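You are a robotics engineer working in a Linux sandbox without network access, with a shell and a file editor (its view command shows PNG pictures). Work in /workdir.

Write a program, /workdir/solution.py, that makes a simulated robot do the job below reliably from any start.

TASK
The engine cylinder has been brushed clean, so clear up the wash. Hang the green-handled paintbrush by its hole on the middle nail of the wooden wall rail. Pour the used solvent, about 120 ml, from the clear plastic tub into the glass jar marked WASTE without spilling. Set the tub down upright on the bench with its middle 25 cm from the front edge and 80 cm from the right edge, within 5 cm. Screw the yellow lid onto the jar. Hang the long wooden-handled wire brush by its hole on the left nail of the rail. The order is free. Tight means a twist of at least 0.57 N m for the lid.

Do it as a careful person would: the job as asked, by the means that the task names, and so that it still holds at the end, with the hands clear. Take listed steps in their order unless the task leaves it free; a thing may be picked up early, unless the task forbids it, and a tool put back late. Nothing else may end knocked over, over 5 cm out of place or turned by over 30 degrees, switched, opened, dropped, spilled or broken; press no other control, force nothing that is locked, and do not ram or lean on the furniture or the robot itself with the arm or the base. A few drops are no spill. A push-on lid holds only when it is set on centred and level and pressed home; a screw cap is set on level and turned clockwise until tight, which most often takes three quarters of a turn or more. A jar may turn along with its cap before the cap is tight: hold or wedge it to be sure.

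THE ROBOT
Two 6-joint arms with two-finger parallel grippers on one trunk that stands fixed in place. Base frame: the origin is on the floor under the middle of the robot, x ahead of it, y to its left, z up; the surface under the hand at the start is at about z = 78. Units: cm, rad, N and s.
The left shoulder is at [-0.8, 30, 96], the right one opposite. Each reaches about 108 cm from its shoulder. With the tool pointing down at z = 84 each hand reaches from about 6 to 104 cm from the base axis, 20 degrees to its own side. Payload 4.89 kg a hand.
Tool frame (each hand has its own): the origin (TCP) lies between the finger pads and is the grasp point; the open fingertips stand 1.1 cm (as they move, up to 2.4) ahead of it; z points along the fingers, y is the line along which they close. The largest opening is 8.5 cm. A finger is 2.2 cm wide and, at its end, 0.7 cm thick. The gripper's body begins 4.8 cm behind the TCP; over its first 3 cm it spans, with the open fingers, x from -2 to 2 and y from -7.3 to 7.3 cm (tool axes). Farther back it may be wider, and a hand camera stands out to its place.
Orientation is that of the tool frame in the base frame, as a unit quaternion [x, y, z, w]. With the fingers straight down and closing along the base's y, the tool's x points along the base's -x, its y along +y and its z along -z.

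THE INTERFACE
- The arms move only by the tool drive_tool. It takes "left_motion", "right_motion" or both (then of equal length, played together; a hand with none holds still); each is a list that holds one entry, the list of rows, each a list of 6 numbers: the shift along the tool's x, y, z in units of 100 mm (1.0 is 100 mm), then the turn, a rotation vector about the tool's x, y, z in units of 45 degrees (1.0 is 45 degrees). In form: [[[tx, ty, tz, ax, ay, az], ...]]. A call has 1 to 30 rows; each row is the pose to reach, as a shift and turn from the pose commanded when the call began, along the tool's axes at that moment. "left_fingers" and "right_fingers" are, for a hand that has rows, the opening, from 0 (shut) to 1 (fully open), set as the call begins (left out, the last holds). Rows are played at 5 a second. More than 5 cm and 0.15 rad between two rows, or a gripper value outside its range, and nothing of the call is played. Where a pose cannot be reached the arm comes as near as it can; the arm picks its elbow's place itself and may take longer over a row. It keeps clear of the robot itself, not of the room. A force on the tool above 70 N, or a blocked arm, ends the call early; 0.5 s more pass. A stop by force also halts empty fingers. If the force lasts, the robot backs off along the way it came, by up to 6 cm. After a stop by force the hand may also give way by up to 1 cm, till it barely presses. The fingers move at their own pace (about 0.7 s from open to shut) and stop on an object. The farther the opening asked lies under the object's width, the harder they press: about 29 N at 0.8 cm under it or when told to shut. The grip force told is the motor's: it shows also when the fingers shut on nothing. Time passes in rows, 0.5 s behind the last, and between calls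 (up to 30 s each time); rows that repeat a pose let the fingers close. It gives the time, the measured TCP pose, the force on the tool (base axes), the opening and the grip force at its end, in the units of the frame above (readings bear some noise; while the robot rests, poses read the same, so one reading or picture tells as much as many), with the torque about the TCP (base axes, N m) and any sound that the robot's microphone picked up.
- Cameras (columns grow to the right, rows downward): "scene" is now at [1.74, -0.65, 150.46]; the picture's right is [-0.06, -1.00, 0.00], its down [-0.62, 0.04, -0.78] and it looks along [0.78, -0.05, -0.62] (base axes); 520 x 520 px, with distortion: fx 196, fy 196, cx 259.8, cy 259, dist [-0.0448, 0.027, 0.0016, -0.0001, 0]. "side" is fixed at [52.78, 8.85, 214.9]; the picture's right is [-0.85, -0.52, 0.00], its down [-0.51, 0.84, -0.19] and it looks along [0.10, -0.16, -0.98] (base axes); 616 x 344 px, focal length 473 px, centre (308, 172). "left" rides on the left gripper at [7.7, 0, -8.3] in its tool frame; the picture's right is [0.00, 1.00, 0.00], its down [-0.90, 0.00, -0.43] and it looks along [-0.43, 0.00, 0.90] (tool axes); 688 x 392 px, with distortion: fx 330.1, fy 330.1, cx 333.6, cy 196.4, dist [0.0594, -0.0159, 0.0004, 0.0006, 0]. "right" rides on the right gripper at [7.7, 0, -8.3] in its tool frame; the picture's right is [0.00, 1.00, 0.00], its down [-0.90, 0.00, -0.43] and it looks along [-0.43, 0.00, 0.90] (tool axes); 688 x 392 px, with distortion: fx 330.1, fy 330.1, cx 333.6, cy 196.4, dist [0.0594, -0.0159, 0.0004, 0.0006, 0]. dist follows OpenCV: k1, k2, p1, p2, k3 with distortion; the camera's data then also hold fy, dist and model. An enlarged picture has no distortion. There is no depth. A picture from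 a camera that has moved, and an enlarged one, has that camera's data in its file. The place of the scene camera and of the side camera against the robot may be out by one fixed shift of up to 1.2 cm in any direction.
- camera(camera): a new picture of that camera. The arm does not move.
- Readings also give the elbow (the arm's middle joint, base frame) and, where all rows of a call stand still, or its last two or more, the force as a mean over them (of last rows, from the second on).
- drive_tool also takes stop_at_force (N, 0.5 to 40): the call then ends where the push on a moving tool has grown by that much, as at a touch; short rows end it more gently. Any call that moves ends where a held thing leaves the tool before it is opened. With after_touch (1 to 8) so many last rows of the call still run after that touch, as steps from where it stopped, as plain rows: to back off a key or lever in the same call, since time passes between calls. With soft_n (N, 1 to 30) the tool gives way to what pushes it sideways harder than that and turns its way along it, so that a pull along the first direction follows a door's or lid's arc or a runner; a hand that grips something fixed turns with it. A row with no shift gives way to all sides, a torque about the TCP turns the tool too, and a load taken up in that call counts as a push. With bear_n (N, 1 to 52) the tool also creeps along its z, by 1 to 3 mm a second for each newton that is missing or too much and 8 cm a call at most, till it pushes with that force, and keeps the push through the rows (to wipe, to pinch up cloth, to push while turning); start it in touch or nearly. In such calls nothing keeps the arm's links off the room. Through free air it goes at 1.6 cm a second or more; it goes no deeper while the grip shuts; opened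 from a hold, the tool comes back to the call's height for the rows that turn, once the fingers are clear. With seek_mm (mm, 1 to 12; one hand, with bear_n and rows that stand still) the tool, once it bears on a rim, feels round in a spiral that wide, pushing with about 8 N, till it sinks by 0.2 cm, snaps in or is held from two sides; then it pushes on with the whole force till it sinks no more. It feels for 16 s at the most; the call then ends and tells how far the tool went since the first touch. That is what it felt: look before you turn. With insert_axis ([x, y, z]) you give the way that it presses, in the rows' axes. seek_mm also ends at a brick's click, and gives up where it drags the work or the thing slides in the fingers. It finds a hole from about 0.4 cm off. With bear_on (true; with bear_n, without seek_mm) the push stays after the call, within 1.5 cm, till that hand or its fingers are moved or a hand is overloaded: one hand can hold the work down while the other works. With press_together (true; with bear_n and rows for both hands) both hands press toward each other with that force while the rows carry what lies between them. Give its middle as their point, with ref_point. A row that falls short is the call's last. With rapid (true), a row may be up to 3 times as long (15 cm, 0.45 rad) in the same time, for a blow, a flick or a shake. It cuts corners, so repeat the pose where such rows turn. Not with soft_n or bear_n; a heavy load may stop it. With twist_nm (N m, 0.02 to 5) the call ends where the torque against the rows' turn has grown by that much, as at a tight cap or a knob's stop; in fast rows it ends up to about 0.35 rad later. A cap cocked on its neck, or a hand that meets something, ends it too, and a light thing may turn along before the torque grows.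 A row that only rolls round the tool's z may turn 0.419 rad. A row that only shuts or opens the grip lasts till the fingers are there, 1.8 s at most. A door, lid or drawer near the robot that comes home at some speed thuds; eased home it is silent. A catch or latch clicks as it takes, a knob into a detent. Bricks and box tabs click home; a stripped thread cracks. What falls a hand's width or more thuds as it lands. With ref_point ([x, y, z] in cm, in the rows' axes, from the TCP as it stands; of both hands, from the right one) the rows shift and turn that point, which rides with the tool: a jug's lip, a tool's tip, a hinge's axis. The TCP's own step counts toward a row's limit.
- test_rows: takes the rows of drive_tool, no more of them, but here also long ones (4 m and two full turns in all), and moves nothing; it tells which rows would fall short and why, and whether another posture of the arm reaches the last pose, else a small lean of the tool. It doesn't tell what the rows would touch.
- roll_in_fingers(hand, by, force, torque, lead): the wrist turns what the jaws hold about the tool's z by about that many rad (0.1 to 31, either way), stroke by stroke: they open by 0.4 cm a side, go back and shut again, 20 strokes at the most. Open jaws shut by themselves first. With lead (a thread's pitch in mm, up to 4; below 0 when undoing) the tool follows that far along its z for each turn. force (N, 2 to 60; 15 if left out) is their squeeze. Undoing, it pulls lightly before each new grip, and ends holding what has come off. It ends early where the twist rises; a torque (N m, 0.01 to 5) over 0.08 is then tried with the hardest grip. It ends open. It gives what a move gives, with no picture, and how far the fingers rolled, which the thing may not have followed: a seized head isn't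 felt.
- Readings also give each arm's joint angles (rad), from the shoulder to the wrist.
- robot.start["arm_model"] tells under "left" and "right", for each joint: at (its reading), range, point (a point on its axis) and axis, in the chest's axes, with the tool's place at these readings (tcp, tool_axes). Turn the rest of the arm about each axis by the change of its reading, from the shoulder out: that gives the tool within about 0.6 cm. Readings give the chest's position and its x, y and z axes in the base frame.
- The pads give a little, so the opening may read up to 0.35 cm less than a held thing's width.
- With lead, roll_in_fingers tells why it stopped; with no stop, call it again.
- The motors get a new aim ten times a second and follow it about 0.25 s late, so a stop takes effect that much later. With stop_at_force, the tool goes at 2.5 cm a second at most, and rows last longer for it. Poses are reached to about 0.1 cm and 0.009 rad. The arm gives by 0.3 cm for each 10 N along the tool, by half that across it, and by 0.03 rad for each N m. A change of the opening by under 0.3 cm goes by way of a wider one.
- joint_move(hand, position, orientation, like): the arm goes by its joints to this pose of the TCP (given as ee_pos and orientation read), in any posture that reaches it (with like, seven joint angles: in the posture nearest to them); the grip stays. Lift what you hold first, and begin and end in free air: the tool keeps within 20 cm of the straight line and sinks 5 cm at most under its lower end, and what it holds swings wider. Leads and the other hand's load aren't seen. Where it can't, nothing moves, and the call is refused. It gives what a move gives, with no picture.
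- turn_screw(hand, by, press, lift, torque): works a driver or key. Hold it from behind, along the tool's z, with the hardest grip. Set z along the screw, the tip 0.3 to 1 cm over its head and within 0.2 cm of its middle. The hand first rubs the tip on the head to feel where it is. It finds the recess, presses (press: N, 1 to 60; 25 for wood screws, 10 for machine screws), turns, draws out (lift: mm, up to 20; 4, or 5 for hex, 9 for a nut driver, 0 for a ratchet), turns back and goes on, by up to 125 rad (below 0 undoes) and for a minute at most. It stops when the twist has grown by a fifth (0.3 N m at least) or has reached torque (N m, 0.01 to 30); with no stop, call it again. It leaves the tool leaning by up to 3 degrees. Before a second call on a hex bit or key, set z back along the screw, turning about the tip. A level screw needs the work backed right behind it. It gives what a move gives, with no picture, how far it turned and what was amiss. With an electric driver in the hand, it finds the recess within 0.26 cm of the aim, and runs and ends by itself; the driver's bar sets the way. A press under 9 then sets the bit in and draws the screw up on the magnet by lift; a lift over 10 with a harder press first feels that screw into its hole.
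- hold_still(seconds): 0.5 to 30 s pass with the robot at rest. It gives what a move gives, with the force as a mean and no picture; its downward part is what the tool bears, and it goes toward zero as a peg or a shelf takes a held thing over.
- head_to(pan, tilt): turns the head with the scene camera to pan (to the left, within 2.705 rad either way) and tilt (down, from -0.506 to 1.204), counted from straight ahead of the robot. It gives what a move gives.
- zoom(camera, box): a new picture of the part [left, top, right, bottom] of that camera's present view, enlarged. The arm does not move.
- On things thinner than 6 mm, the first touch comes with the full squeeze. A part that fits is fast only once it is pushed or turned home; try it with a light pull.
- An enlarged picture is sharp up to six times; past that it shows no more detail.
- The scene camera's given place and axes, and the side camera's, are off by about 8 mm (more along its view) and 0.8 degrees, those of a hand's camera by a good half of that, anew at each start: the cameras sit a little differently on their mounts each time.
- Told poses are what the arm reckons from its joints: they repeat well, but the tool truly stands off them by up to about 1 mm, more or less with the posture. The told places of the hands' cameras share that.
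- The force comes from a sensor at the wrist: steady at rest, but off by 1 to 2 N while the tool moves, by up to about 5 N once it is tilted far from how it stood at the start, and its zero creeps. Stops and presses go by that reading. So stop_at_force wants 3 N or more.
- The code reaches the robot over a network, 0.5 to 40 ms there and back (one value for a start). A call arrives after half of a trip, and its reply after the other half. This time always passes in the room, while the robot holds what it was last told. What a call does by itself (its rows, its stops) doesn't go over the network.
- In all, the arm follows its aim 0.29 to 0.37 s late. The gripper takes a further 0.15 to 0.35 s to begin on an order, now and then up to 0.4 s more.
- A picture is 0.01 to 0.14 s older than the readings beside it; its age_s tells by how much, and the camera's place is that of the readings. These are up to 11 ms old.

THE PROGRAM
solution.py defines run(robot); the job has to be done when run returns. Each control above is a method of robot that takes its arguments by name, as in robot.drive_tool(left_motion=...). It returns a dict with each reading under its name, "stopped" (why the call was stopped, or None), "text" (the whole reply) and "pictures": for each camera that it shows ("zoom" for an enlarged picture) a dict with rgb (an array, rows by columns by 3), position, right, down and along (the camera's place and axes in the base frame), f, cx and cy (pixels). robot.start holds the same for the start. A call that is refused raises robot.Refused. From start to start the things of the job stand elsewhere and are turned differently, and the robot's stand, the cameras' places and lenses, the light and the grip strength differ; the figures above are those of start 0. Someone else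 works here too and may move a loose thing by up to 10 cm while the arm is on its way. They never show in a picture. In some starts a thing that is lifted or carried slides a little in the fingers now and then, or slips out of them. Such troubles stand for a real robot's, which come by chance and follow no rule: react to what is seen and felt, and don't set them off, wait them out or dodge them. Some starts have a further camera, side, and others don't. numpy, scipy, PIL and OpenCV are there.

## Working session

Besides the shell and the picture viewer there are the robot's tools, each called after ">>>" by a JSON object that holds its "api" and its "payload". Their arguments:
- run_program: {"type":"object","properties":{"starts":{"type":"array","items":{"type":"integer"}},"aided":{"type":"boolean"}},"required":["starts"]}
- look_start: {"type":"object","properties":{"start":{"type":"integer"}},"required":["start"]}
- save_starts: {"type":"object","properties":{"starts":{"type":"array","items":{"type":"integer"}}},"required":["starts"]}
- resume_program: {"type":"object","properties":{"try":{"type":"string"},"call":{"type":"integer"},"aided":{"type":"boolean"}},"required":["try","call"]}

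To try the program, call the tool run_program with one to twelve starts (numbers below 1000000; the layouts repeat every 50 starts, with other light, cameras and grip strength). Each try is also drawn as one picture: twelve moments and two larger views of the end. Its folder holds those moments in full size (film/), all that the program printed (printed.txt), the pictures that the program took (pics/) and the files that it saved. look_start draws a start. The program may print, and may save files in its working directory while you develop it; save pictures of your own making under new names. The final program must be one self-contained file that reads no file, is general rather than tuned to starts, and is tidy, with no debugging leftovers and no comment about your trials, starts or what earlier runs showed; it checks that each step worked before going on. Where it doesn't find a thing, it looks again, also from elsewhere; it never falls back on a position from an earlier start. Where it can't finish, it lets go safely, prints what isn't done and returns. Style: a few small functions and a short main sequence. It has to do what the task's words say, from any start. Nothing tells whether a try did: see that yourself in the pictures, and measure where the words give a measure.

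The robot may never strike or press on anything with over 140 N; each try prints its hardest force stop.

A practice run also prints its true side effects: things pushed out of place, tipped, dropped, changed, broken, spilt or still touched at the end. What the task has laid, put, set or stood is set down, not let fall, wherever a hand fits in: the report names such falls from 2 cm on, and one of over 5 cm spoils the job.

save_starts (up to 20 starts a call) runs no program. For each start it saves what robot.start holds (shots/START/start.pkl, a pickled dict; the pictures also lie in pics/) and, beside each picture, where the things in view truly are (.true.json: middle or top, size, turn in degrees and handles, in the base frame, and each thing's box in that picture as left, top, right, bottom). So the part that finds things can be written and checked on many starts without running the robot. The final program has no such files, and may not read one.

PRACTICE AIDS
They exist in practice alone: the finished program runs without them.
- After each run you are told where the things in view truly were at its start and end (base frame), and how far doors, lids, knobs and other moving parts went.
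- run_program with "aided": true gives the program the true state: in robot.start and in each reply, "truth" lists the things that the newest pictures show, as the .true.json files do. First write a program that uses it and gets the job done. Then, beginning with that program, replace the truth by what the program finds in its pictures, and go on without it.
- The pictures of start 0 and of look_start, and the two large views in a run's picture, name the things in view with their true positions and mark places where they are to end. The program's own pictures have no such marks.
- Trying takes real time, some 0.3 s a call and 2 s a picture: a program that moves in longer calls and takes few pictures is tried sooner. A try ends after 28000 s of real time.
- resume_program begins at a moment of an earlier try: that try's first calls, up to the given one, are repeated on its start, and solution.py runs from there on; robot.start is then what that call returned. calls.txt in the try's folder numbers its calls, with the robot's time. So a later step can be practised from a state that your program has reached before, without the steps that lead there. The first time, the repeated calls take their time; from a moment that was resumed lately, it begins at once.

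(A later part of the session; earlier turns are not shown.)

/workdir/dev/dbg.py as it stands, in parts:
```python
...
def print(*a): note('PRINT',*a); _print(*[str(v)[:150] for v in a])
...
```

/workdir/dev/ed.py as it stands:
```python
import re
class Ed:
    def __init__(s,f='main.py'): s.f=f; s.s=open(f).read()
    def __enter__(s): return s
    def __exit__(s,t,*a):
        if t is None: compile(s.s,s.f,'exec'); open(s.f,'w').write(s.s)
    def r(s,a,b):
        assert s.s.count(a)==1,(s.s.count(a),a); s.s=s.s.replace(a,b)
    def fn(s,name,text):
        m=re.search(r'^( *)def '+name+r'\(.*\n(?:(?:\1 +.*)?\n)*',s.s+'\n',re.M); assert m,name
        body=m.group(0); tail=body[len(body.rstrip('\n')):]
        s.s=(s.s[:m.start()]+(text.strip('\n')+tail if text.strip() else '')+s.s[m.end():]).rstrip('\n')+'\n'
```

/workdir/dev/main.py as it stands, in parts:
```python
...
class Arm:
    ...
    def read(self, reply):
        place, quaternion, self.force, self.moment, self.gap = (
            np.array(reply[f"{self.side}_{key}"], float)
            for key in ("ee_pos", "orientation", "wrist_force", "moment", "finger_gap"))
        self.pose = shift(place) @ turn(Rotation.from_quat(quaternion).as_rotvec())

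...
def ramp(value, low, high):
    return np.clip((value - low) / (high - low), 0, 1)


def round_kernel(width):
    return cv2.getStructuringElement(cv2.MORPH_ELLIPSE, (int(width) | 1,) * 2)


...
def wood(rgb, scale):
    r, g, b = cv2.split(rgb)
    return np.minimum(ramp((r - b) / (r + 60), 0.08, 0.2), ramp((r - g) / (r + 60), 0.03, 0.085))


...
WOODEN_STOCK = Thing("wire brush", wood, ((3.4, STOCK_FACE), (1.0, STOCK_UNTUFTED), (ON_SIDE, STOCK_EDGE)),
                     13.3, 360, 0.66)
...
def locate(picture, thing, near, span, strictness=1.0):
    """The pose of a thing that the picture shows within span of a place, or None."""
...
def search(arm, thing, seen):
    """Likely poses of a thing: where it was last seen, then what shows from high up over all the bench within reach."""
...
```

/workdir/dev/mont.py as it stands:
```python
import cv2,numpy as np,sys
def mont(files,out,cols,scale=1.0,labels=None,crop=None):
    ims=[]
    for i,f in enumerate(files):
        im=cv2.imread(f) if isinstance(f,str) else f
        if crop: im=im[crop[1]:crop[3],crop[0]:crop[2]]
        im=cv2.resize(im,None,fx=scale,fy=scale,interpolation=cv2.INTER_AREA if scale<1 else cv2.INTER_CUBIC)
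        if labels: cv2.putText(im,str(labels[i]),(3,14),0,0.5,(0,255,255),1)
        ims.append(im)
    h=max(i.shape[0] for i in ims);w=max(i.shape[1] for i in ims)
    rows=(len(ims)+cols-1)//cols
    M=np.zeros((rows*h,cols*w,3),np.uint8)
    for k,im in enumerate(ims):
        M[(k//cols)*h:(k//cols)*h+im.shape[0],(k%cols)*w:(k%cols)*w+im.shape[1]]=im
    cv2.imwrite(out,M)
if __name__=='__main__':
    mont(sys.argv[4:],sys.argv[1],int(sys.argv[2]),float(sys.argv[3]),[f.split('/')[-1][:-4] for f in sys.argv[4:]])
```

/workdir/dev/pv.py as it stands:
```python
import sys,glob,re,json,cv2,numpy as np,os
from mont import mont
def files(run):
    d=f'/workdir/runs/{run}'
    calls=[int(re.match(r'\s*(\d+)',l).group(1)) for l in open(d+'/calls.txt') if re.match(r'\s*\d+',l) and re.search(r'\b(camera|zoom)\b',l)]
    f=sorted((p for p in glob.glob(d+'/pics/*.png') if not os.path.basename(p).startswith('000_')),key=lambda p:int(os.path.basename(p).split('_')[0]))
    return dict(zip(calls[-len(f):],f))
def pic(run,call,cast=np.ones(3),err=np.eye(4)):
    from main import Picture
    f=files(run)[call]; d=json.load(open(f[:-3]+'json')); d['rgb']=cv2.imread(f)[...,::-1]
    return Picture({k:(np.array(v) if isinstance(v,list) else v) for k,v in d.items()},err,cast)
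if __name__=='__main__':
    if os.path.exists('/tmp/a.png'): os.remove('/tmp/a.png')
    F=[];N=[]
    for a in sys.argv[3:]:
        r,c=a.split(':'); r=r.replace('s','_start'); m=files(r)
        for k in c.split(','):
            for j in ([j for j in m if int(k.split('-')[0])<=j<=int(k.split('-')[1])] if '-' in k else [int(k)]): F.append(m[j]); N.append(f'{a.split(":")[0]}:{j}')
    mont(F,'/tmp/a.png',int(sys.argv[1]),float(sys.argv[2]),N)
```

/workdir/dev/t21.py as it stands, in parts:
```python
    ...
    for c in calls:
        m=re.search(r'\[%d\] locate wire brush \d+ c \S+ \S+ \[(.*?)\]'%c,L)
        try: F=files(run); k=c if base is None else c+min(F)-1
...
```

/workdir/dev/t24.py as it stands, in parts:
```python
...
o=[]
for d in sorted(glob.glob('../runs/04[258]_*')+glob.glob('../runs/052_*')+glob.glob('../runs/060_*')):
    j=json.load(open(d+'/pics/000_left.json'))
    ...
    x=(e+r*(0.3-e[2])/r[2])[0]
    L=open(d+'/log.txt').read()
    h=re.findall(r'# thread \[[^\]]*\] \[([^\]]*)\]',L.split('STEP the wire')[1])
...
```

```bash
cd /workdir/dev; for x in 052_start192 052_start196 045_start169; do grep 'locate wire' ../runs/$x/log.txt | sed 's/  */ /g; s/locate wire brush//'; echo; done; echo NONE; grep -E 'locate wire brush .* c 0.[56].* NONE' ../runs/04[5678]*/log.txt ../runs/05*/log.txt ../runs/06*/log.txt | sed 's/  */ /g; s/locate wire brush//; s/..\/runs\///; s/\/log.txt//' | sort -k4 -r | head -12; python3 pv.py 2 0.8 052s192:$(grep 'locate wire brush 13' ../runs/052_start192/log.txt | sed 's/^\[\([0-9]*\).*/\1/' | head -3 | paste -sd,) 052s196:$(grep 'locate wire brush 13' ../runs/052_start196/log.txt | sed 's/^\[\([0-9]*\).*/\1/' | head -1 | paste -sd,)
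```

```text
[51]  45 c 0.75 ok [48.97 32.63 81.4 ] err 0.75 0.69 0.43
[54]  13 c 0.70 ok [49.01 32.35 81.4 ] err 0.70 0.62 0.39
[117]  13 c 0.69 ok [49.03 32.41 81.4 ] err 0.69 0.62 0.39
[121]  13 c 0.89 ok [49.12 32.77 81.4 ] err 0.89 0.74 0.45
[140]  13 c 0.79 ok [51.24 23.81 81.4 ] err 0.79 0.66 0.42
[143]  13 c 0.70 ok [51.2 23.61 81.4 ] err 0.70 0.60 0.43
[147]  13 c 0.89 ok [51.25 24.04 81.4 ] err 0.89 0.74 0.45

[51]  45 c 0.81 ok [39.04 19.17 81.4 ] err 0.81 0.73 0.41
[54]  13 c 0.71 ok [39.06 18.98 81.4 ] err 0.71 0.60 0.40
[118]  13 c 0.73 ok [39.04 18.92 81.4 ] err 0.73 0.61 0.41
[122]  13 c 0.90 ok [39.16 19.32 81.4 ] err 0.90 0.75 0.45

[54]  45 c 0.60 ok [56.19 34.61 81.4 ] err 0.60 0.53 0.42
[57]  13 c 0.73 ok [56.16 34.16 81.4 ] err 0.73 0.67 0.44
[118]  13 c 0.74 ok [56.11 34.16 81.4 ] err 0.74 0.68 0.44
[121]  13 c 0.88 ok [56.14 34.36 81.4 ] err 0.88 0.72 0.43

NONE
047_start163:[97]  13 c 0.67 NONE [64.8 20.94 79. ] err [-0.5 -0.26 0.5 ] 0.66 0.67 0.54
048_start177:[142]  13 c 0.66 NONE [60.21 13.98 79. ] err 0.31 0.66 0.50
048_start177:[168]  13 c 0.64 NONE [46.7 23.83 79. ] err 0.64 0.64 0.56
045_start168:[366]  13 c 0.63 NONE [ 79.92 -12.47 79. ] err 0.56 0.63 0.34
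045_start168:[204]  13 c 0.63 NONE [ 79.86 -12.5 79. ] err 0.56 0.63 0.34
045_start168:[198]  13 c 0.63 NONE [ 79.86 -12.44 79. ] err 0.56 0.63 0.34
045_start168:[180]  13 c 0.63 NONE [ 79.86 -12.44 79. ] err 0.56 0.63 0.33
046_start168:[40]  13 c 0.63 NONE [ 79.86 -12.41 79. ] err [ 43.66 -57.51 58.5 ] 0.56 0.63 0.34
046_start168:[46]  13 c 0.63 NONE [ 79.83 -12.45 79. ] err [ 43.63 -57.55 58.5 ] 0.54 0.63 0.34
045_start168:[237]  13 c 0.62 NONE [ 79.92 -12.47 79. ] err 0.56 0.62 0.34
045_start168:[384]  13 c 0.62 NONE [ 79.92 -12.47 79. ] err 0.55 0.62 0.34
045_start168:[372]  13 c 0.62 NONE [ 79.92 -12.47 79. ] err 0.55 0.62 0.34
```

View /tmp/a.png

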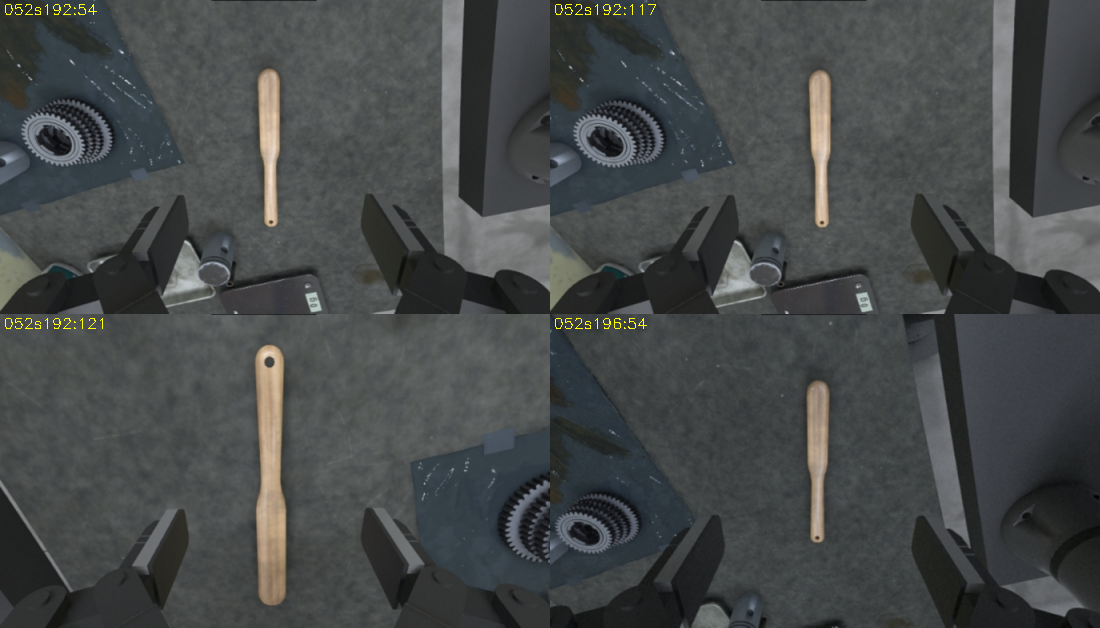

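```bash
cd /workdir/dev; cat > t26.py <<'E'
import builtins; _l=[None]
builtins.DEBUG=lambda *a:_l.__setitem__(0,a)
from main import *
from pv import pic
import glob,re,sys,pickle
from multiprocessing import Pool
cv2.setNumThreads(1)
def wood2(rgb,scale):
    return cv2.morphologyEx(wood(rgb,scale),cv2.MORPH_CLOSE,round_kernel(1.5*scale))
def wood3(rgb,scale):
    r,g,b=cv2.split(rgb)
    return np.minimum(ramp((r-b)/(r+60),0.06,0.14),ramp((r-g)/(r+60),0.025,0.065))
def job(a):
    run,c,arm,xy,kind=a
    st=eval(open(f'../runs/{run}/state.txt').read().strip().split('\n')[-1].split('|')[1])[1][arm]
    P=pic(run,c,np.array(st[1]),np.array(st[0])); o=[]
    for f in (wood,wood2,wood3):
        locate(P,WOODEN_STOCK._replace(colour=f),xy,2 if kind=='T' else 10); o.append((round(_l[0][0],2),round(_l[0][1][2,3]-78,1)))
    return kind,run,c,o
J=[]
for d in sorted(glob.glob('../runs/04[58]_*')+glob.glob('../runs/052_*')+glob.glob('../runs/060_*')):
    run=d.split('/')[-1]; L=open(d+'/log.txt').read()
    for m in list(re.finditer(r'\[(\d+)\] locate wire brush 13 c [\d.]+ ok \[([^\]]*)\]',L))[1:9]:
        from pv import files
        J.append((run,int(m[1]),int('left' in files(run)[int(m[1])]),np.array(m[2].split(),float),'T'))
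    tp=np.array(eval(open(d+'/state.txt').read().strip().split('\n')[-1].split('|')[1])[0]["tub's place"])
    for pat in ('paintbrush','tub'):
        m=re.search(r'\[(\d+)\] locate '+pat+' 13',L); J.append((run,int(m[1]),0,tp+[29.6,-19,0],'F'))
with Pool(2) as p: R=p.map(job,J)
pickle.dump(R,open('/tmp/t26.pkl','wb'))
for i in range(3):
    print(i,'T',[(r[3][i][0],r[1][-3:],r[2]) for r in sorted((r for r in R if r[0]=='T'),key=lambda r:r[3][i])[:8]])
    print(i,'F',[(r[3][i][0],r[1][-3:],r[2]) for r in sorted((r for r in R if r[0]=='F'),key=lambda r:r[3][i])[-6:]])
    print('height changes',[(r[1][-3:],r[2],r[3]) for r in R if r[0]=='T' and r[3][i][1]!=r[3][0][1]][:5])
E
time python3 t26.py 2>&1 | sed 's/np.float64//g' | cut -c1-420
```

```text
Still running in the background as job /tmp/bash_jobs.1000/19e4c20def65 (pid 11781).
```

```bash
cat /tmp/bash_jobs.1000/19e4c20def65/stdout
```

```text
0 T [(0.64, '163', 154), (0.68, '163', 158), (0.69, '192', 117), (0.7, '192', 143), (0.72, '182', 116), (0.73, '190', 120), (0.73, '196', 118), (0.74, '190', 118)]
0 F [(0.53, '189', 159), (0.54, '173', 34), (0.54, '173', 206), (0.54, '176', 157), (0.54, '193', 162), (0.56, '187', 161)]
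height changes []
1 T [(0.66, '163', 154), (0.71, '163', 158), (0.75, '184', 248), (0.77, '184', 245), (0.8, '153', 235), (0.8, '163', 145), (0.8, '163', 151), (0.8, '153', 251)]
1 F [(0.6, '162', 162), (0.6, '171', 34), (0.61, '166', 34), (0.61, '172', 34), (0.61, '191', 160), (0.62, '173', 34)]
height changes [('163', 145, [(0.79, (1.5)), (0.8, (1.0)), (0.83, (1.0))]), ('177', 116, [(0.76, (1.0)), (0.82, (3.4)), (0.89, (3.4))]), ('190', 118, [(0.74, (1.0)), (0.82, (3.4)), (0.87, (3.4))]), ('190', 120, [(0.73, (1.0)), (0.82, (3.4)), (0.87, (3.4))]), ('197', 140, [(0.76, (1.0)), (0.83, (3.4)), (0.8, (3.4))])]
2 T [(0.69, '163', 154), (0.71, '184', 248), (0.71, '171', 116), (0.73, '184', 245), (0.73, '163', 158), (0.73, '169', 118), (0.75, '202', 120), (0.76, '153', 59)]
2 F [(0.69, '192', 189), (0.69, '208', 72), (0.69, '208', 161), (0.7, '172', 34), (0.7, '173', 34), (0.7, '187', 70)]
height changes [('153', 232, [(0.84, (1.5)), (0.84, (1.5)), (0.82, (1.0))]), ('153', 251, [(0.8, (1.5)), (0.8, (1.5)), (0.83, (1.0))]), ('153', 253, [(0.8, (1.5)), (0.8, (1.5)), (0.83, (1.0))]), ('163', 145, [(0.79, (1.5)), (0.8, (1.0)), (0.83, (1.0))]), ('177', 116, [(0.76, (1.0)), (0.82, (3.4)), (0.89, (3.4))])]
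```

```bash
cd /workdir/dev; sed -e "s/\[1:9\]/[9:26]/; s/for pat in ('paintbrush','tub')/for pat in ()/; s/for f in (wood,wood2,wood3)/for f in (wood,wood2)/; s/in range(3)/in range(2)/" t26.py > t27.py; echo "print([(r[1][-3:],r[2],r[3]) for r in R if r[3][0][1]==1.5][:12])" >> t27.py; cp /tmp/t26.pkl /tmp/t26a.pkl; timeout 550 python3 t27.py 2>&1 | sed 's/np.float64//g' | cut -c1-620; python3 -c "
import pickle
print([(r[1][-3:],r[2],r[3][1][0],float(r[3][1][1])) for r in pickle.load(open('/tmp/t26a.pkl','rb')) if r[0]=='T' and r[3][0][1]==1.5])"
```

```text
0 T [(0.67, '198', 390), (0.69, '177', 219), (0.75, '198', 357), (0.76, '198', 287), (0.77, '198', 386), (0.78, '177', 227), (0.78, '177', 250), (0.78, '177', 273)]
0 F []
height changes []
1 T [(0.74, '177', 219), (0.74, '198', 390), (0.76, '198', 386), (0.79, '153', 287), (0.8, '153', 271), (0.8, '153', 319), (0.8, '153', 351), (0.8, '153', 355)]
1 F []
height changes [('153', 271, [(0.8, (1.5)), (0.8, (1.0))]), ('153', 355, [(0.8, (1.5)), (0.8, (1.0))])]
[('153', 255, [(0.81, (1.5)), (0.81, (1.5))]), ('153', 258, [(0.86, (1.5)), (0.86, (1.5))]), ('153', 271, [(0.8, (1.5)), (0.8, (1.0))]), ('153', 274, [(0.86, (1.5)), (0.86, (1.5))]), ('153', 287, [(0.79, (1.5)), (0.79, (1.5))]), ('153', 290, [(0.86, (1.5)), (0.86, (1.5))]), ('153', 306, [(0.86, (1.5)), (0.87, (1.5))]), ('153', 322, [(0.86, (1.5)), (0.86, (1.5))]), ('153', 338, [(0.87, (1.5)), (0.87, (1.5))]), ('153', 353, [(0.81, (1.5)), (0.81, (1.5))]), ('153', 355, [(0.8, (1.5)), (0.8, (1.0))]), ('153', 358, [(0.86, (1.5)), (0.86, (1.5))])]
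[('153', 232, 0.84, 1.5), ('153', 238, 0.87, 1.5), ('153', 251, 0.8, 1.5), ('153', 253, 0.8, 1.5), ('163', 145, 0.8, 1.0), ('163', 158, 0.71, 1.5), ('163', 163, 0.86, 1.5), ('177', 148, 0.87, 1.5), ('177', 195, 0.85, 1.5), ('177', 198, 0.86, 1.5), ('204', 172, 0.86, 1.5), ('204', 226, 0.87, 1.5), ('204', 229, 0.87, 1.5)]
```

```bash
cd /workdir/dev; python3 - <<'E'
from ed import Ed
with Ed() as e:
    e.fn('wood','''
def wood(rgb, scale):
    """Light brown, with the pale streaks of its gloss filled in."""
    r, g, b = cv2.split(rgb)
    brown = np.minimum(ramp((r - b) / (r + 60), 0.08, 0.2), ramp((r - g) / (r + 60), 0.03, 0.085))
    return cv2.morphologyEx(brown, cv2.MORPH_CLOSE, round_kernel(1.5 * scale))
''')
    e.r('13.3, 360, 0.66)','13.3, 360, 0.67)')
E
cp main.py main_v8.py; cat main.py dbg.py > ../solution.py
```

```text
(no output)
```

>>> {"api": "run_program", "payload": {"starts": [195,198,210,211,212,213,214,215,216,217,218,219]}}

```text
start 195: the program ran to its end; ended at 810 s after 352 calls; force stops 0; side effects: none; picture: runs/061_start195/film.png
truly, at the start (base frame, cm): pale bristled brush middle [79.3, -17.4, 84.1], turned 54.0 degrees; middle nail top [99.5, 3.0, 130.4], turned -90.0 degrees; wash tub middle [84.7, -17.8, 80.7], turned -144.0 degrees; waste jar middle [64.1, -33.5, 84.9], turned -65.0 degrees; wash bench top [62.3, 5.0, 78.0], turned -90.0 degrees; wire brush middle [49.2, 26.6, 80.0], turned -125.0 degrees; left nail top [99.5, 14.0, 130.4], turned -90.0 degrees
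truly, at the end (base frame, cm): pale bristled brush middle [99.7, 2.9, 122.7], turned -165.0 degrees; middle nail top [99.5, 3.0, 130.4], turned -90.0 degrees; wash tub middle [46.9, 5.0, 80.7], turned 180.0 degrees; waste jar middle [64.1, -33.5, 84.9], turned -72.0 degrees; wash bench top [62.3, 5.0, 78.0], turned -90.0 degrees; wire brush middle [100.1, 14.1, 117.7], turned 177.0 degrees; left nail top [99.5, 14.0, 130.4], turned -90.0 degrees; vice jaw middle [21.9, -64.0, 85.0], slid to 0.0 (shut 0.0, open 8.0); lid middle [64.1, -33.5, 91.4], turned -12.0 degrees
truly, parts that move: parts scale tare button slides from 0 (shut) to 2 (open) mm: -0 at the start, -0 to -0 on the way, -0 at the end; vice jaw slides from 0 (shut) to 80 (open) mm: 0 at the start, 0 to 0 on the way, 0 at the end; top spares chest drawer slides from 0 (shut) to 315 (open) mm: 0 at the start, 0 to 0 on the way, 0 at the end
Trouble with the wire brush: the left arm did not get through (stopped in row 13 (left hand): the held thing left the tool; the commanded pose is now 
Trouble with the wire brush: the left arm did not get through (stopped in row 19 (left hand): the held thing left the tool; the commanded pose is now 
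The wash is cleared up.

start 198: the program ran to its end; ended at 688 s after 311 calls; force stops 0; side effects: none; picture: runs/061_start198/film.png
truly, at the start (base frame, cm): pale bristled brush middle [79.3, -27.4, 84.1], turned 54.0 degrees; middle nail top [99.5, -7.0, 130.4], turned -90.0 degrees; wash tub middle [84.7, -27.8, 80.7], turned -144.0 degrees; waste jar middle [58.1, -40.4, 84.9], turned 166.0 degrees; wash bench top [62.2, -5.0, 78.0], turned -90.0 degrees; wire brush middle [64.2, 7.9, 80.0], turned 79.0 degrees; left nail top [99.5, 4.0, 130.4], turned -90.0 degrees
truly, at the end (base frame, cm): pale bristled brush middle [99.5, -7.0, 122.8], turned 169.0 degrees; middle nail top [99.5, -7.0, 130.4], turned -90.0 degrees; wash tub middle [47.0, -5.0, 80.7], turned 180.0 degrees; waste jar middle [58.0, -40.5, 84.9], turned 162.0 degrees; wash bench top [62.2, -5.0, 78.0], turned -90.0 degrees; wire brush middle [100.1, 4.1, 117.7], turned 177.0 degrees; left nail top [99.5, 4.0, 130.4], turned -90.0 degrees; lid middle [58.0, -40.5, 91.4], turned -6.0 degrees
truly, parts that move: parts scale tare button slides from 0 (shut) to 2 (open) mm: -0 at the start, -0 to -0 on the way, -0 at the end; vice jaw slides from 0 (shut) to 80 (open) mm: 0 at the start, 0 to 0 on the way, 0 at the end
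Trouble with the wire brush: the grip missed
The wash is cleared up.

start 210: the program ran to its end; ended at 1277 s after 504 calls; force stops 0; side effects: none; picture: runs/061_start210/film.png
truly, at the start (base frame, cm): pale bristled brush middle [79.3, -22.4, 84.1], turned 54.0 degrees; middle nail top [99.5, -2.0, 130.4], turned -90.0 degrees; wash tub middle [84.7, -22.8, 80.7], turned -144.0 degrees; waste jar middle [61.0, -30.5, 84.9], turned -86.0 degrees; wash bench top [62.2, 0.0, 78.0], turned -90.0 degrees; wire brush middle [45.1, 25.3, 80.0], turned -107.0 degrees; left nail top [99.5, 9.0, 130.4], turned -90.0 degrees
truly, at the end (base frame, cm): pale bristled brush middle [99.4, -2.0, 122.8], turned -180.0 degrees; middle nail top [99.5, -2.0, 130.4], turned -90.0 degrees; wash tub middle [46.7, 0.3, 80.7], turned -180.0 degrees; waste jar middle [61.3, -30.5, 84.9], turned -98.0 degrees; wash bench top [62.2, 0.0, 78.0], turned -90.0 degrees; wire brush middle [82.2, 29.2, 79.4], turned 112.0 degrees; left nail top [99.5, 9.0, 130.4], turned -90.0 degrees; vice jaw middle [21.9, -69.0, 85.0], slid to 0.0 (shut 0.0, open 8.0)
truly, parts that move: parts scale tare button slides from 0 (shut) to 2 (open) mm: -0 at the start, -0 to -0 on the way, -0 at the end; vice jaw slides from 0 (shut) to 80 (open) mm: 0 at the start, 0 to 0 on the way, 0 at the end; top spares chest drawer slides from 0 (shut) to 315 (open) mm: 0 at the start, 0 to 0 on the way, 0 at the end
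Trouble with the wire brush: the left arm did not get through (stopped in row 11 (left hand): the held thing left the tool; the commanded pose is now 
Trouble with the wire brush: the fingers met something on their way down
Trouble with the wire brush: the fingers met something on their way down
Trouble with the wire brush: the fingers met something on their way down
Trouble with the wire brush: the fingers met something on their way down
Trouble with the wire brush: the fingers met something on their way down
Trouble with the wire brush: the fingers met something on their way down
Trouble with the wire brush: the fingers met something on their way down
Trouble with the wire brush: the fingers met something on their way down
Trouble with the wire brush: the fingers met something on their way down
Trouble with the wire brush: the fingers met something on their way down
Trouble with the wire brush: the fingers met something on their way down
Trouble with the wire brush: the fingers met something on their way down
Trouble with the wire brush: the fingers met something on their way down
Not done: hanging the wire brush

start 211: the program ran to its end; ended at 608 s after 285 calls; force stops 0; side effects: none; picture: runs/061_start211/film.png
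truly, at the start (base frame, cm): pale bristled brush middle [79.3, -22.4, 84.1], turned 54.0 degrees; middle nail top [99.5, -2.0, 130.4], turned -90.0 degrees; wash tub middle [84.7, -22.8, 80.7], turned -144.0 degrees; waste jar middle [54.6, -39.2, 84.9], turned -9.0 degrees; wash bench top [62.2, 0.0, 78.0], turned -90.0 degrees; wire brush middle [55.0, 29.4, 80.0], turned -65.0 degrees; left nail top [99.5, 9.0, 130.4], turned -90.0 degrees
truly, at the end (base frame, cm): pale bristled brush middle [99.7, -2.1, 122.7], turned -167.0 degrees; middle nail top [99.5, -2.0, 130.4], turned -90.0 degrees; wash tub middle [47.0, -0.3, 80.7], turned 179.0 degrees; waste jar middle [54.8, -39.1, 84.9], turned -24.0 degrees; wash bench top [62.2, 0.0, 78.0], turned -90.0 degrees; wire brush middle [99.7, 9.0, 117.7], turned 178.0 degrees; left nail top [99.5, 9.0, 130.4], turned -90.0 degrees; lid middle [54.8, -39.1, 91.4], turned -27.0 degrees; vice jaw middle [21.9, -69.0, 85.0], slid to 0.0 (shut 0.0, open 8.0)
truly, parts that move: parts scale tare button slides from 0 (shut) to 2 (open) mm: -0 at the start, -0 to -0 on the way, -0 at the end; vice jaw slides from 0 (shut) to 80 (open) mm: 0 at the start, 0 to 0 on the way, 0 at the end; top spares chest drawer slides from 0 (shut) to 315 (open) mm: 0 at the start, 0 to 0 on the way, 0 at the end
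The wash is cleared up.

start 212: the program ran to its end; ended at 826 s after 358 calls; force stops 0; side effects: none; picture: runs/061_start212/film.png
truly, at the start (base frame, cm): pale bristled brush middle [84.3, -27.4, 84.1], turned 54.0 degrees; middle nail top [104.5, -7.0, 130.4], turned -90.0 degrees; wash tub middle [89.7, -27.8, 80.7], turned -144.0 degrees; waste jar middle [55.9, -47.4, 84.9], turned -81.0 degrees; wash bench top [67.2, -5.0, 78.0], turned -90.0 degrees; wire brush middle [68.8, 27.3, 80.0], turned -7.0 degrees; left nail top [104.5, 4.0, 130.4], turned -90.0 degrees
truly, at the end (base frame, cm): pale bristled brush middle [104.7, -6.9, 122.8], turned 168.0 degrees; middle nail top [104.5, -7.0, 130.4], turned -90.0 degrees; wash tub middle [52.2, -5.1, 80.7], turned -179.0 degrees; waste jar middle [55.3, -46.8, 84.9], turned -83.0 degrees; wash bench top [67.2, -5.0, 78.0], turned -90.0 degrees; wire brush middle [105.2, 4.1, 117.7], turned 169.0 degrees; left nail top [104.5, 4.0, 130.4], turned -90.0 degrees; lid middle [55.3, -46.8, 91.4], turned -12.0 degrees; vice jaw middle [26.9, -74.0, 85.0], slid to 0.0 (shut 0.0, open 8.0)
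truly, parts that move: parts scale tare button slides from 0 (shut) to 2 (open) mm: -0 at the start, -0 to -0 on the way, -0 at the end; vice jaw slides from 0 (shut) to 80 (open) mm: 0 at the start, 0 to 0 on the way, 0 at the end; top spares chest drawer slides from 0 (shut) to 315 (open) mm: 0 at the start, 0 to 0 on the way, 0 at the end; vice screw bar turns from 0 (shut) to 200 (open) degrees: 0 at the start, 0 to 0 on the way, 0 at the end
Trouble with the wire brush: the fingers met something on their way down
Trouble with the wire brush: the left arm did not get through (stopped in row 28 (left hand): the held thing left the tool; the commanded pose is now 
The wash is cleared up.

start 213: the program ran to its end; ended at 680 s after 316 calls; force stops 0; side effects: none; picture: runs/061_start213/film.png
truly, at the start (base frame, cm): pale bristled brush middle [84.3, -27.4, 84.1], turned 54.0 degrees; middle nail top [104.5, -7.0, 130.4], turned -90.0 degrees; wash tub middle [89.7, -27.8, 80.7], turned -144.0 degrees; waste jar middle [60.0, -25.5, 84.9], turned -174.0 degrees; wash bench top [67.2, -5.0, 78.0], turned -90.0 degrees; wire brush middle [61.9, 25.5, 80.0], turned 86.0 degrees; left nail top [104.5, 4.0, 130.4], turned -90.0 degrees
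truly, at the end (base frame, cm): pale bristled brush middle [104.5, -7.1, 122.8], turned -173.0 degrees; middle nail top [104.5, -7.0, 130.4], turned -90.0 degrees; wash tub middle [51.9, -4.7, 80.7], turned -180.0 degrees; waste jar middle [60.0, -25.4, 84.9], turned -179.0 degrees; wash bench top [67.2, -5.0, 78.0], turned -90.0 degrees; wire brush middle [105.9, 3.8, 117.6], turned -173.0 degrees; left nail top [104.5, 4.0, 130.4], turned -90.0 degrees; vice jaw middle [26.9, -74.0, 85.0], slid to 0.0 (shut 0.0, open 8.0)
truly, parts that move: parts scale tare button slides from 0 (shut) to 2 (open) mm: -0 at the start, -0 to -0 on the way, -0 at the end; vice jaw slides from 0 (shut) to 80 (open) mm: 0 at the start, 0 to 0 on the way, 0 at the end
The wash is cleared up.

start 214: the program ran to its end; ended at 1598 s after 631 calls; force stops 0; side effects: none; picture: runs/061_start214/film.png
truly, at the start (base frame, cm): pale bristled brush middle [79.3, -22.4, 84.1], turned 54.0 degrees; middle nail top [99.5, -2.0, 130.4], turned -90.0 degrees; wash tub middle [84.7, -22.8, 80.7], turned -144.0 degrees; waste jar middle [55.4, -20.6, 84.9], turned 175.0 degrees; wash bench top [62.2, 0.0, 78.0], turned -90.0 degrees; wire brush middle [48.0, 23.5, 80.0], turned 32.0 degrees; left nail top [99.5, 9.0, 130.4], turned -90.0 degrees
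truly, at the end (base frame, cm): pale bristled brush middle [99.2, -2.1, 122.8], turned -174.0 degrees; middle nail top [99.5, -2.0, 130.4], turned -90.0 degrees; wash tub middle [47.2, -0.5, 80.7], turned 179.0 degrees; waste jar middle [55.8, -20.4, 84.9], turned 162.0 degrees; wash bench top [62.2, 0.0, 78.0], turned -90.0 degrees; wire brush middle [100.1, 9.1, 117.7], turned 178.0 degrees; left nail top [99.5, 9.0, 130.4], turned -90.0 degrees; vice jaw middle [21.9, -69.0, 85.0], slid to 0.0 (shut 0.0, open 8.0)
truly, parts that move: parts scale tare button slides from 0 (shut) to 2 (open) mm: -0 at the start, -0 to -0 on the way, -0 at the end; vice jaw slides from 0 (shut) to 80 (open) mm: 0 at the start, 0 to 0 on the way, 0 at the end; top spares chest drawer slides from 0 (shut) to 315 (open) mm: 0 at the start, 0 to 0 on the way, 0 at the end
Trouble with the wire brush: the left arm did not get through (stopped in row 28 (left hand): the held thing left the tool; the commanded pose is now 
Trouble with the wire brush: the left arm did not get through (stopped in row 21 (left hand): the held thing left the tool; the commanded pose is now 
Trouble with the wire brush: the left arm did not get through (stopped in row 3 (left hand): the held thing left the tool; the commanded pose is now t
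Trouble with the wire brush: the left arm did not get through (stopped in row 10 (left hand): the held thing left the tool; the commanded pose is now 
Trouble with the wire brush: the left arm did not get through (stopped in row 30 (left hand): the held thing left the tool; the commanded pose is now 
Trouble with the wire brush: the left arm did not get through (stopped in row 24 (left hand): the held thing left the tool; the commanded pose is now 
Trouble with the wire brush: the left arm did not get through (stopped in row 19 (left hand): the held thing left the tool; the commanded pose is now 
Trouble with the wire brush: the left arm did not get through (a pose was out of reach)
Could not clear the left hand: the left arm did not get through (a pose was out of reach)
Could not clear the left hand: the left arm did not get through (a pose was out of reach)
Could not clear the left hand: the left arm did not get through (a pose was out of reach)
Trouble with the wire brush: the left arm did not get through (stopped in row 8 (left hand): the held thing left the tool; the commanded pose is now t
The wash is cleared up.

start 215: the program ran to its end; ended at 664 s after 301 calls; force stops 0; side effects: none; picture: runs/061_start215/film.png
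truly, at the start (base frame, cm): pale bristled brush middle [84.3, -22.4, 84.1], turned 54.0 degrees; middle nail top [104.5, -2.0, 130.4], turned -90.0 degrees; wash tub middle [89.7, -22.8, 80.7], turned -144.0 degrees; waste jar middle [65.7, -21.1, 84.9], turned 177.0 degrees; wash bench top [67.2, 0.0, 78.0], turned -90.0 degrees; wire brush middle [57.2, 23.2, 80.0], turned 27.0 degrees; left nail top [104.5, 9.0, 130.4], turned -90.0 degrees
truly, at the end (base frame, cm): pale bristled brush middle [104.8, -2.1, 122.7], turned -167.0 degrees; middle nail top [104.5, -2.0, 130.4], turned -90.0 degrees; wash tub middle [51.9, -0.1, 80.7], turned -179.0 degrees; waste jar middle [66.0, -20.3, 84.9], turned 179.0 degrees; wash bench top [67.2, 0.0, 78.0], turned -90.0 degrees; wire brush middle [104.9, 9.0, 117.7], turned -179.0 degrees; left nail top [104.5, 9.0, 130.4], turned -90.0 degrees; vice jaw middle [26.9, -69.0, 85.0], slid to 0.0 (shut 0.0, open 8.0)
truly, parts that move: parts scale tare button slides from 0 (shut) to 2 (open) mm: -0 at the start, -0 to -0 on the way, -0 at the end; vice jaw slides from 0 (shut) to 80 (open) mm: 0 at the start, 0 to 0 on the way, 0 at the end; top spares chest drawer slides from 0 (shut) to 315 (open) mm: 0 at the start, 0 to 0 on the way, 0 at the end
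The wash is cleared up.

start 216: the program ran to its end; ended at 784 s after 363 calls; force stops 0; side effects: none; picture: runs/061_start216/film.png
truly, at the start (base frame, cm): pale bristled brush middle [79.3, -27.4, 84.1], turned 54.0 degrees; middle nail top [99.5, -7.0, 130.4], turned -90.0 degrees; wash tub middle [84.7, -27.8, 80.7], turned -144.0 degrees; waste jar middle [44.2, -44.6, 84.9], turned 175.0 degrees; wash bench top [62.2, -5.0, 78.0], turned -90.0 degrees; wire brush middle [47.9, 14.2, 80.0], turned 25.0 degrees; left nail top [99.5, 4.0, 130.4], turned -90.0 degrees
truly, at the end (base frame, cm): pale bristled brush middle [99.6, -7.1, 122.8], turned -166.0 degrees; middle nail top [99.5, -7.0, 130.4], turned -90.0 degrees; wash tub middle [46.8, -4.8, 80.7], turned 180.0 degrees; waste jar middle [44.4, -44.8, 84.9], turned 167.0 degrees; wash bench top [62.2, -5.0, 78.0], turned -90.0 degrees; wire brush middle [100.2, 4.1, 117.7], turned 177.0 degrees; left nail top [99.5, 4.0, 130.4], turned -90.0 degrees; lid middle [44.4, -44.8, 91.4], turned 23.0 degrees
truly, parts that move: parts scale tare button slides from 0 (shut) to 2 (open) mm: -0 at the start, -0 to -0 on the way, -0 at the end; vice jaw slides from 0 (shut) to 80 (open) mm: 0 at the start, 0 to 0 on the way, 0 at the end; top spares chest drawer slides from 0 (shut) to 315 (open) mm: 0 at the start, 0 to 0 on the way, 0 at the end; vice screw bar turns from 0 (shut) to 200 (open) degrees: 0 at the start, 0 to 0 on the way, 0 at the end
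Trouble with the wire brush: the grip missed
The wash is cleared up.

start 217: the program ran to its end; ended at 623 s after 301 calls; force stops 0; side effects: none; picture: runs/061_start217/film.png
truly, at the start (base frame, cm): pale bristled brush middle [84.3, -22.4, 84.1], turned 54.0 degrees; middle nail top [104.5, -2.0, 130.4], turned -90.0 degrees; wash tub middle [89.7, -22.8, 80.7], turned -144.0 degrees; waste jar middle [57.2, -42.3, 84.9], turned -174.0 degrees; wash bench top [67.2, 0.0, 78.0], turned -90.0 degrees; wire brush middle [42.1, 27.6, 80.0], turned -34.0 degrees; left nail top [104.5, 9.0, 130.4], turned -90.0 degrees
truly, at the end (base frame, cm): pale bristled brush middle [104.7, -1.9, 122.8], turned 170.0 degrees; middle nail top [104.5, -2.0, 130.4], turned -90.0 degrees; wash tub middle [51.9, 0.1, 80.7], turned -180.0 degrees; waste jar middle [57.3, -42.0, 84.9], turned -178.0 degrees; wash bench top [67.2, 0.0, 78.0], turned -90.0 degrees; wire brush middle [105.3, 9.1, 117.7], turned 173.0 degrees; left nail top [104.5, 9.0, 130.4], turned -90.0 degrees; lid middle [57.3, -42.0, 91.4], turned -17.0 degrees; vice jaw middle [26.9, -69.0, 85.0], slid to 0.0 (shut 0.0, open 8.0)
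truly, parts that move: parts scale tare button slides from 0 (shut) to 2 (open) mm: -0 at the start, -0 to -0 on the way, -0 at the end; vice jaw slides from 0 (shut) to 80 (open) mm: 0 at the start, 0 to 0 on the way, 0 at the end; top spares chest drawer slides from 0 (shut) to 315 (open) mm: 0 at the start, 0 to 0 on the way, 0 at the end; second spares chest drawer slides from 0 (shut) to 315 (open) mm: 0 at the start, 0 to 0 on the way, 0 at the end; vice screw bar turns from 0 (shut) to 200 (open) degrees: 0 at the start, 0 to 0 on the way, 0 at the end
The wash is cleared up.

start 218: the program ran to its end; ended at 633 s after 298 calls; force stops 0; side effects: none; picture: runs/061_start218/film.png
truly, at the start (base frame, cm): pale bristled brush middle [79.3, -17.4, 84.1], turned 54.0 degrees; middle nail top [99.5, 3.0, 130.4], turned -90.0 degrees; wash tub middle [84.7, -17.8, 80.7], turned -144.0 degrees; waste jar middle [60.8, -35.6, 84.9], turned -84.0 degrees; wash bench top [62.3, 5.0, 78.0], turned -90.0 degrees; wire brush middle [44.2, 19.9, 80.0], turned 177.0 degrees; left nail top [99.5, 14.0, 130.4], turned -90.0 degrees
truly, at the end (base frame, cm): pale bristled brush middle [99.7, 3.0, 122.8], turned 170.0 degrees; middle nail top [99.5, 3.0, 130.4], turned -90.0 degrees; wash tub middle [46.8, 4.2, 80.7], turned 179.0 degrees; waste jar middle [60.8, -35.5, 84.9], turned -88.0 degrees; wash bench top [62.3, 5.0, 78.0], turned -90.0 degrees; wire brush middle [100.1, 14.0, 117.7], turned -178.0 degrees; left nail top [99.5, 14.0, 130.4], turned -90.0 degrees; lid middle [60.8, -35.5, 91.4], turned -13.0 degrees; vice jaw middle [21.9, -64.0, 85.0], slid to 0.0 (shut 0.0, open 8.0)
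truly, parts that move: parts scale tare button slides from 0 (shut) to 2 (open) mm: -0 at the start, -0 to -0 on the way, -0 at the end; vice jaw slides from 0 (shut) to 80 (open) mm: 0 at the start, 0 to 0 on the way, 0 at the end
The wash is cleared up.

start 219: the program ran to its end; ended at 620 s after 282 calls; force stops 0; side effects: none; picture: runs/061_start219/film.png
truly, at the start (base frame, cm): pale bristled brush middle [84.3, -22.4, 84.1], turned 54.0 degrees; middle nail top [104.5, -2.0, 130.4], turned -90.0 degrees; wash tub middle [89.7, -22.8, 80.7], turned -144.0 degrees; waste jar middle [64.6, -38.6, 84.9], turned -146.0 degrees; wash bench top [67.2, 0.0, 78.0], turned -90.0 degrees; wire brush middle [56.2, 34.1, 80.0], turned -62.0 degrees; left nail top [104.5, 9.0, 130.4], turned -90.0 degrees
truly, at the end (base frame, cm): pale bristled brush middle [104.6, -2.1, 122.8], turned -168.0 degrees; middle nail top [104.5, -2.0, 130.4], turned -90.0 degrees; wash tub middle [51.8, 0.3, 80.7], turned -180.0 degrees; waste jar middle [64.6, -38.7, 84.9], turned -151.0 degrees; wash bench top [67.2, 0.0, 78.0], turned -90.0 degrees; wire brush middle [105.0, 9.0, 117.7], turned -178.0 degrees; left nail top [104.5, 9.0, 130.4], turned -90.0 degrees; vice jaw middle [26.9, -69.0, 85.0], slid to 0.0 (shut 0.0, open 8.0); lid middle [64.6, -38.7, 91.4], turned -9.0 degrees
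truly, parts that move: parts scale tare button slides from 0 (shut) to 2 (open) mm: -0 at the start, -0 to -0 on the way, -0 at the end; vice jaw slides from 0 (shut) to 80 (open) mm: 0 at the start, 0 to 0 on the way, 0 at the end; top spares chest drawer slides from 0 (shut) to 315 (open) mm: 0 at the start, 0 to 0 on the way, 0 at the end
The wash is cleared up.
```

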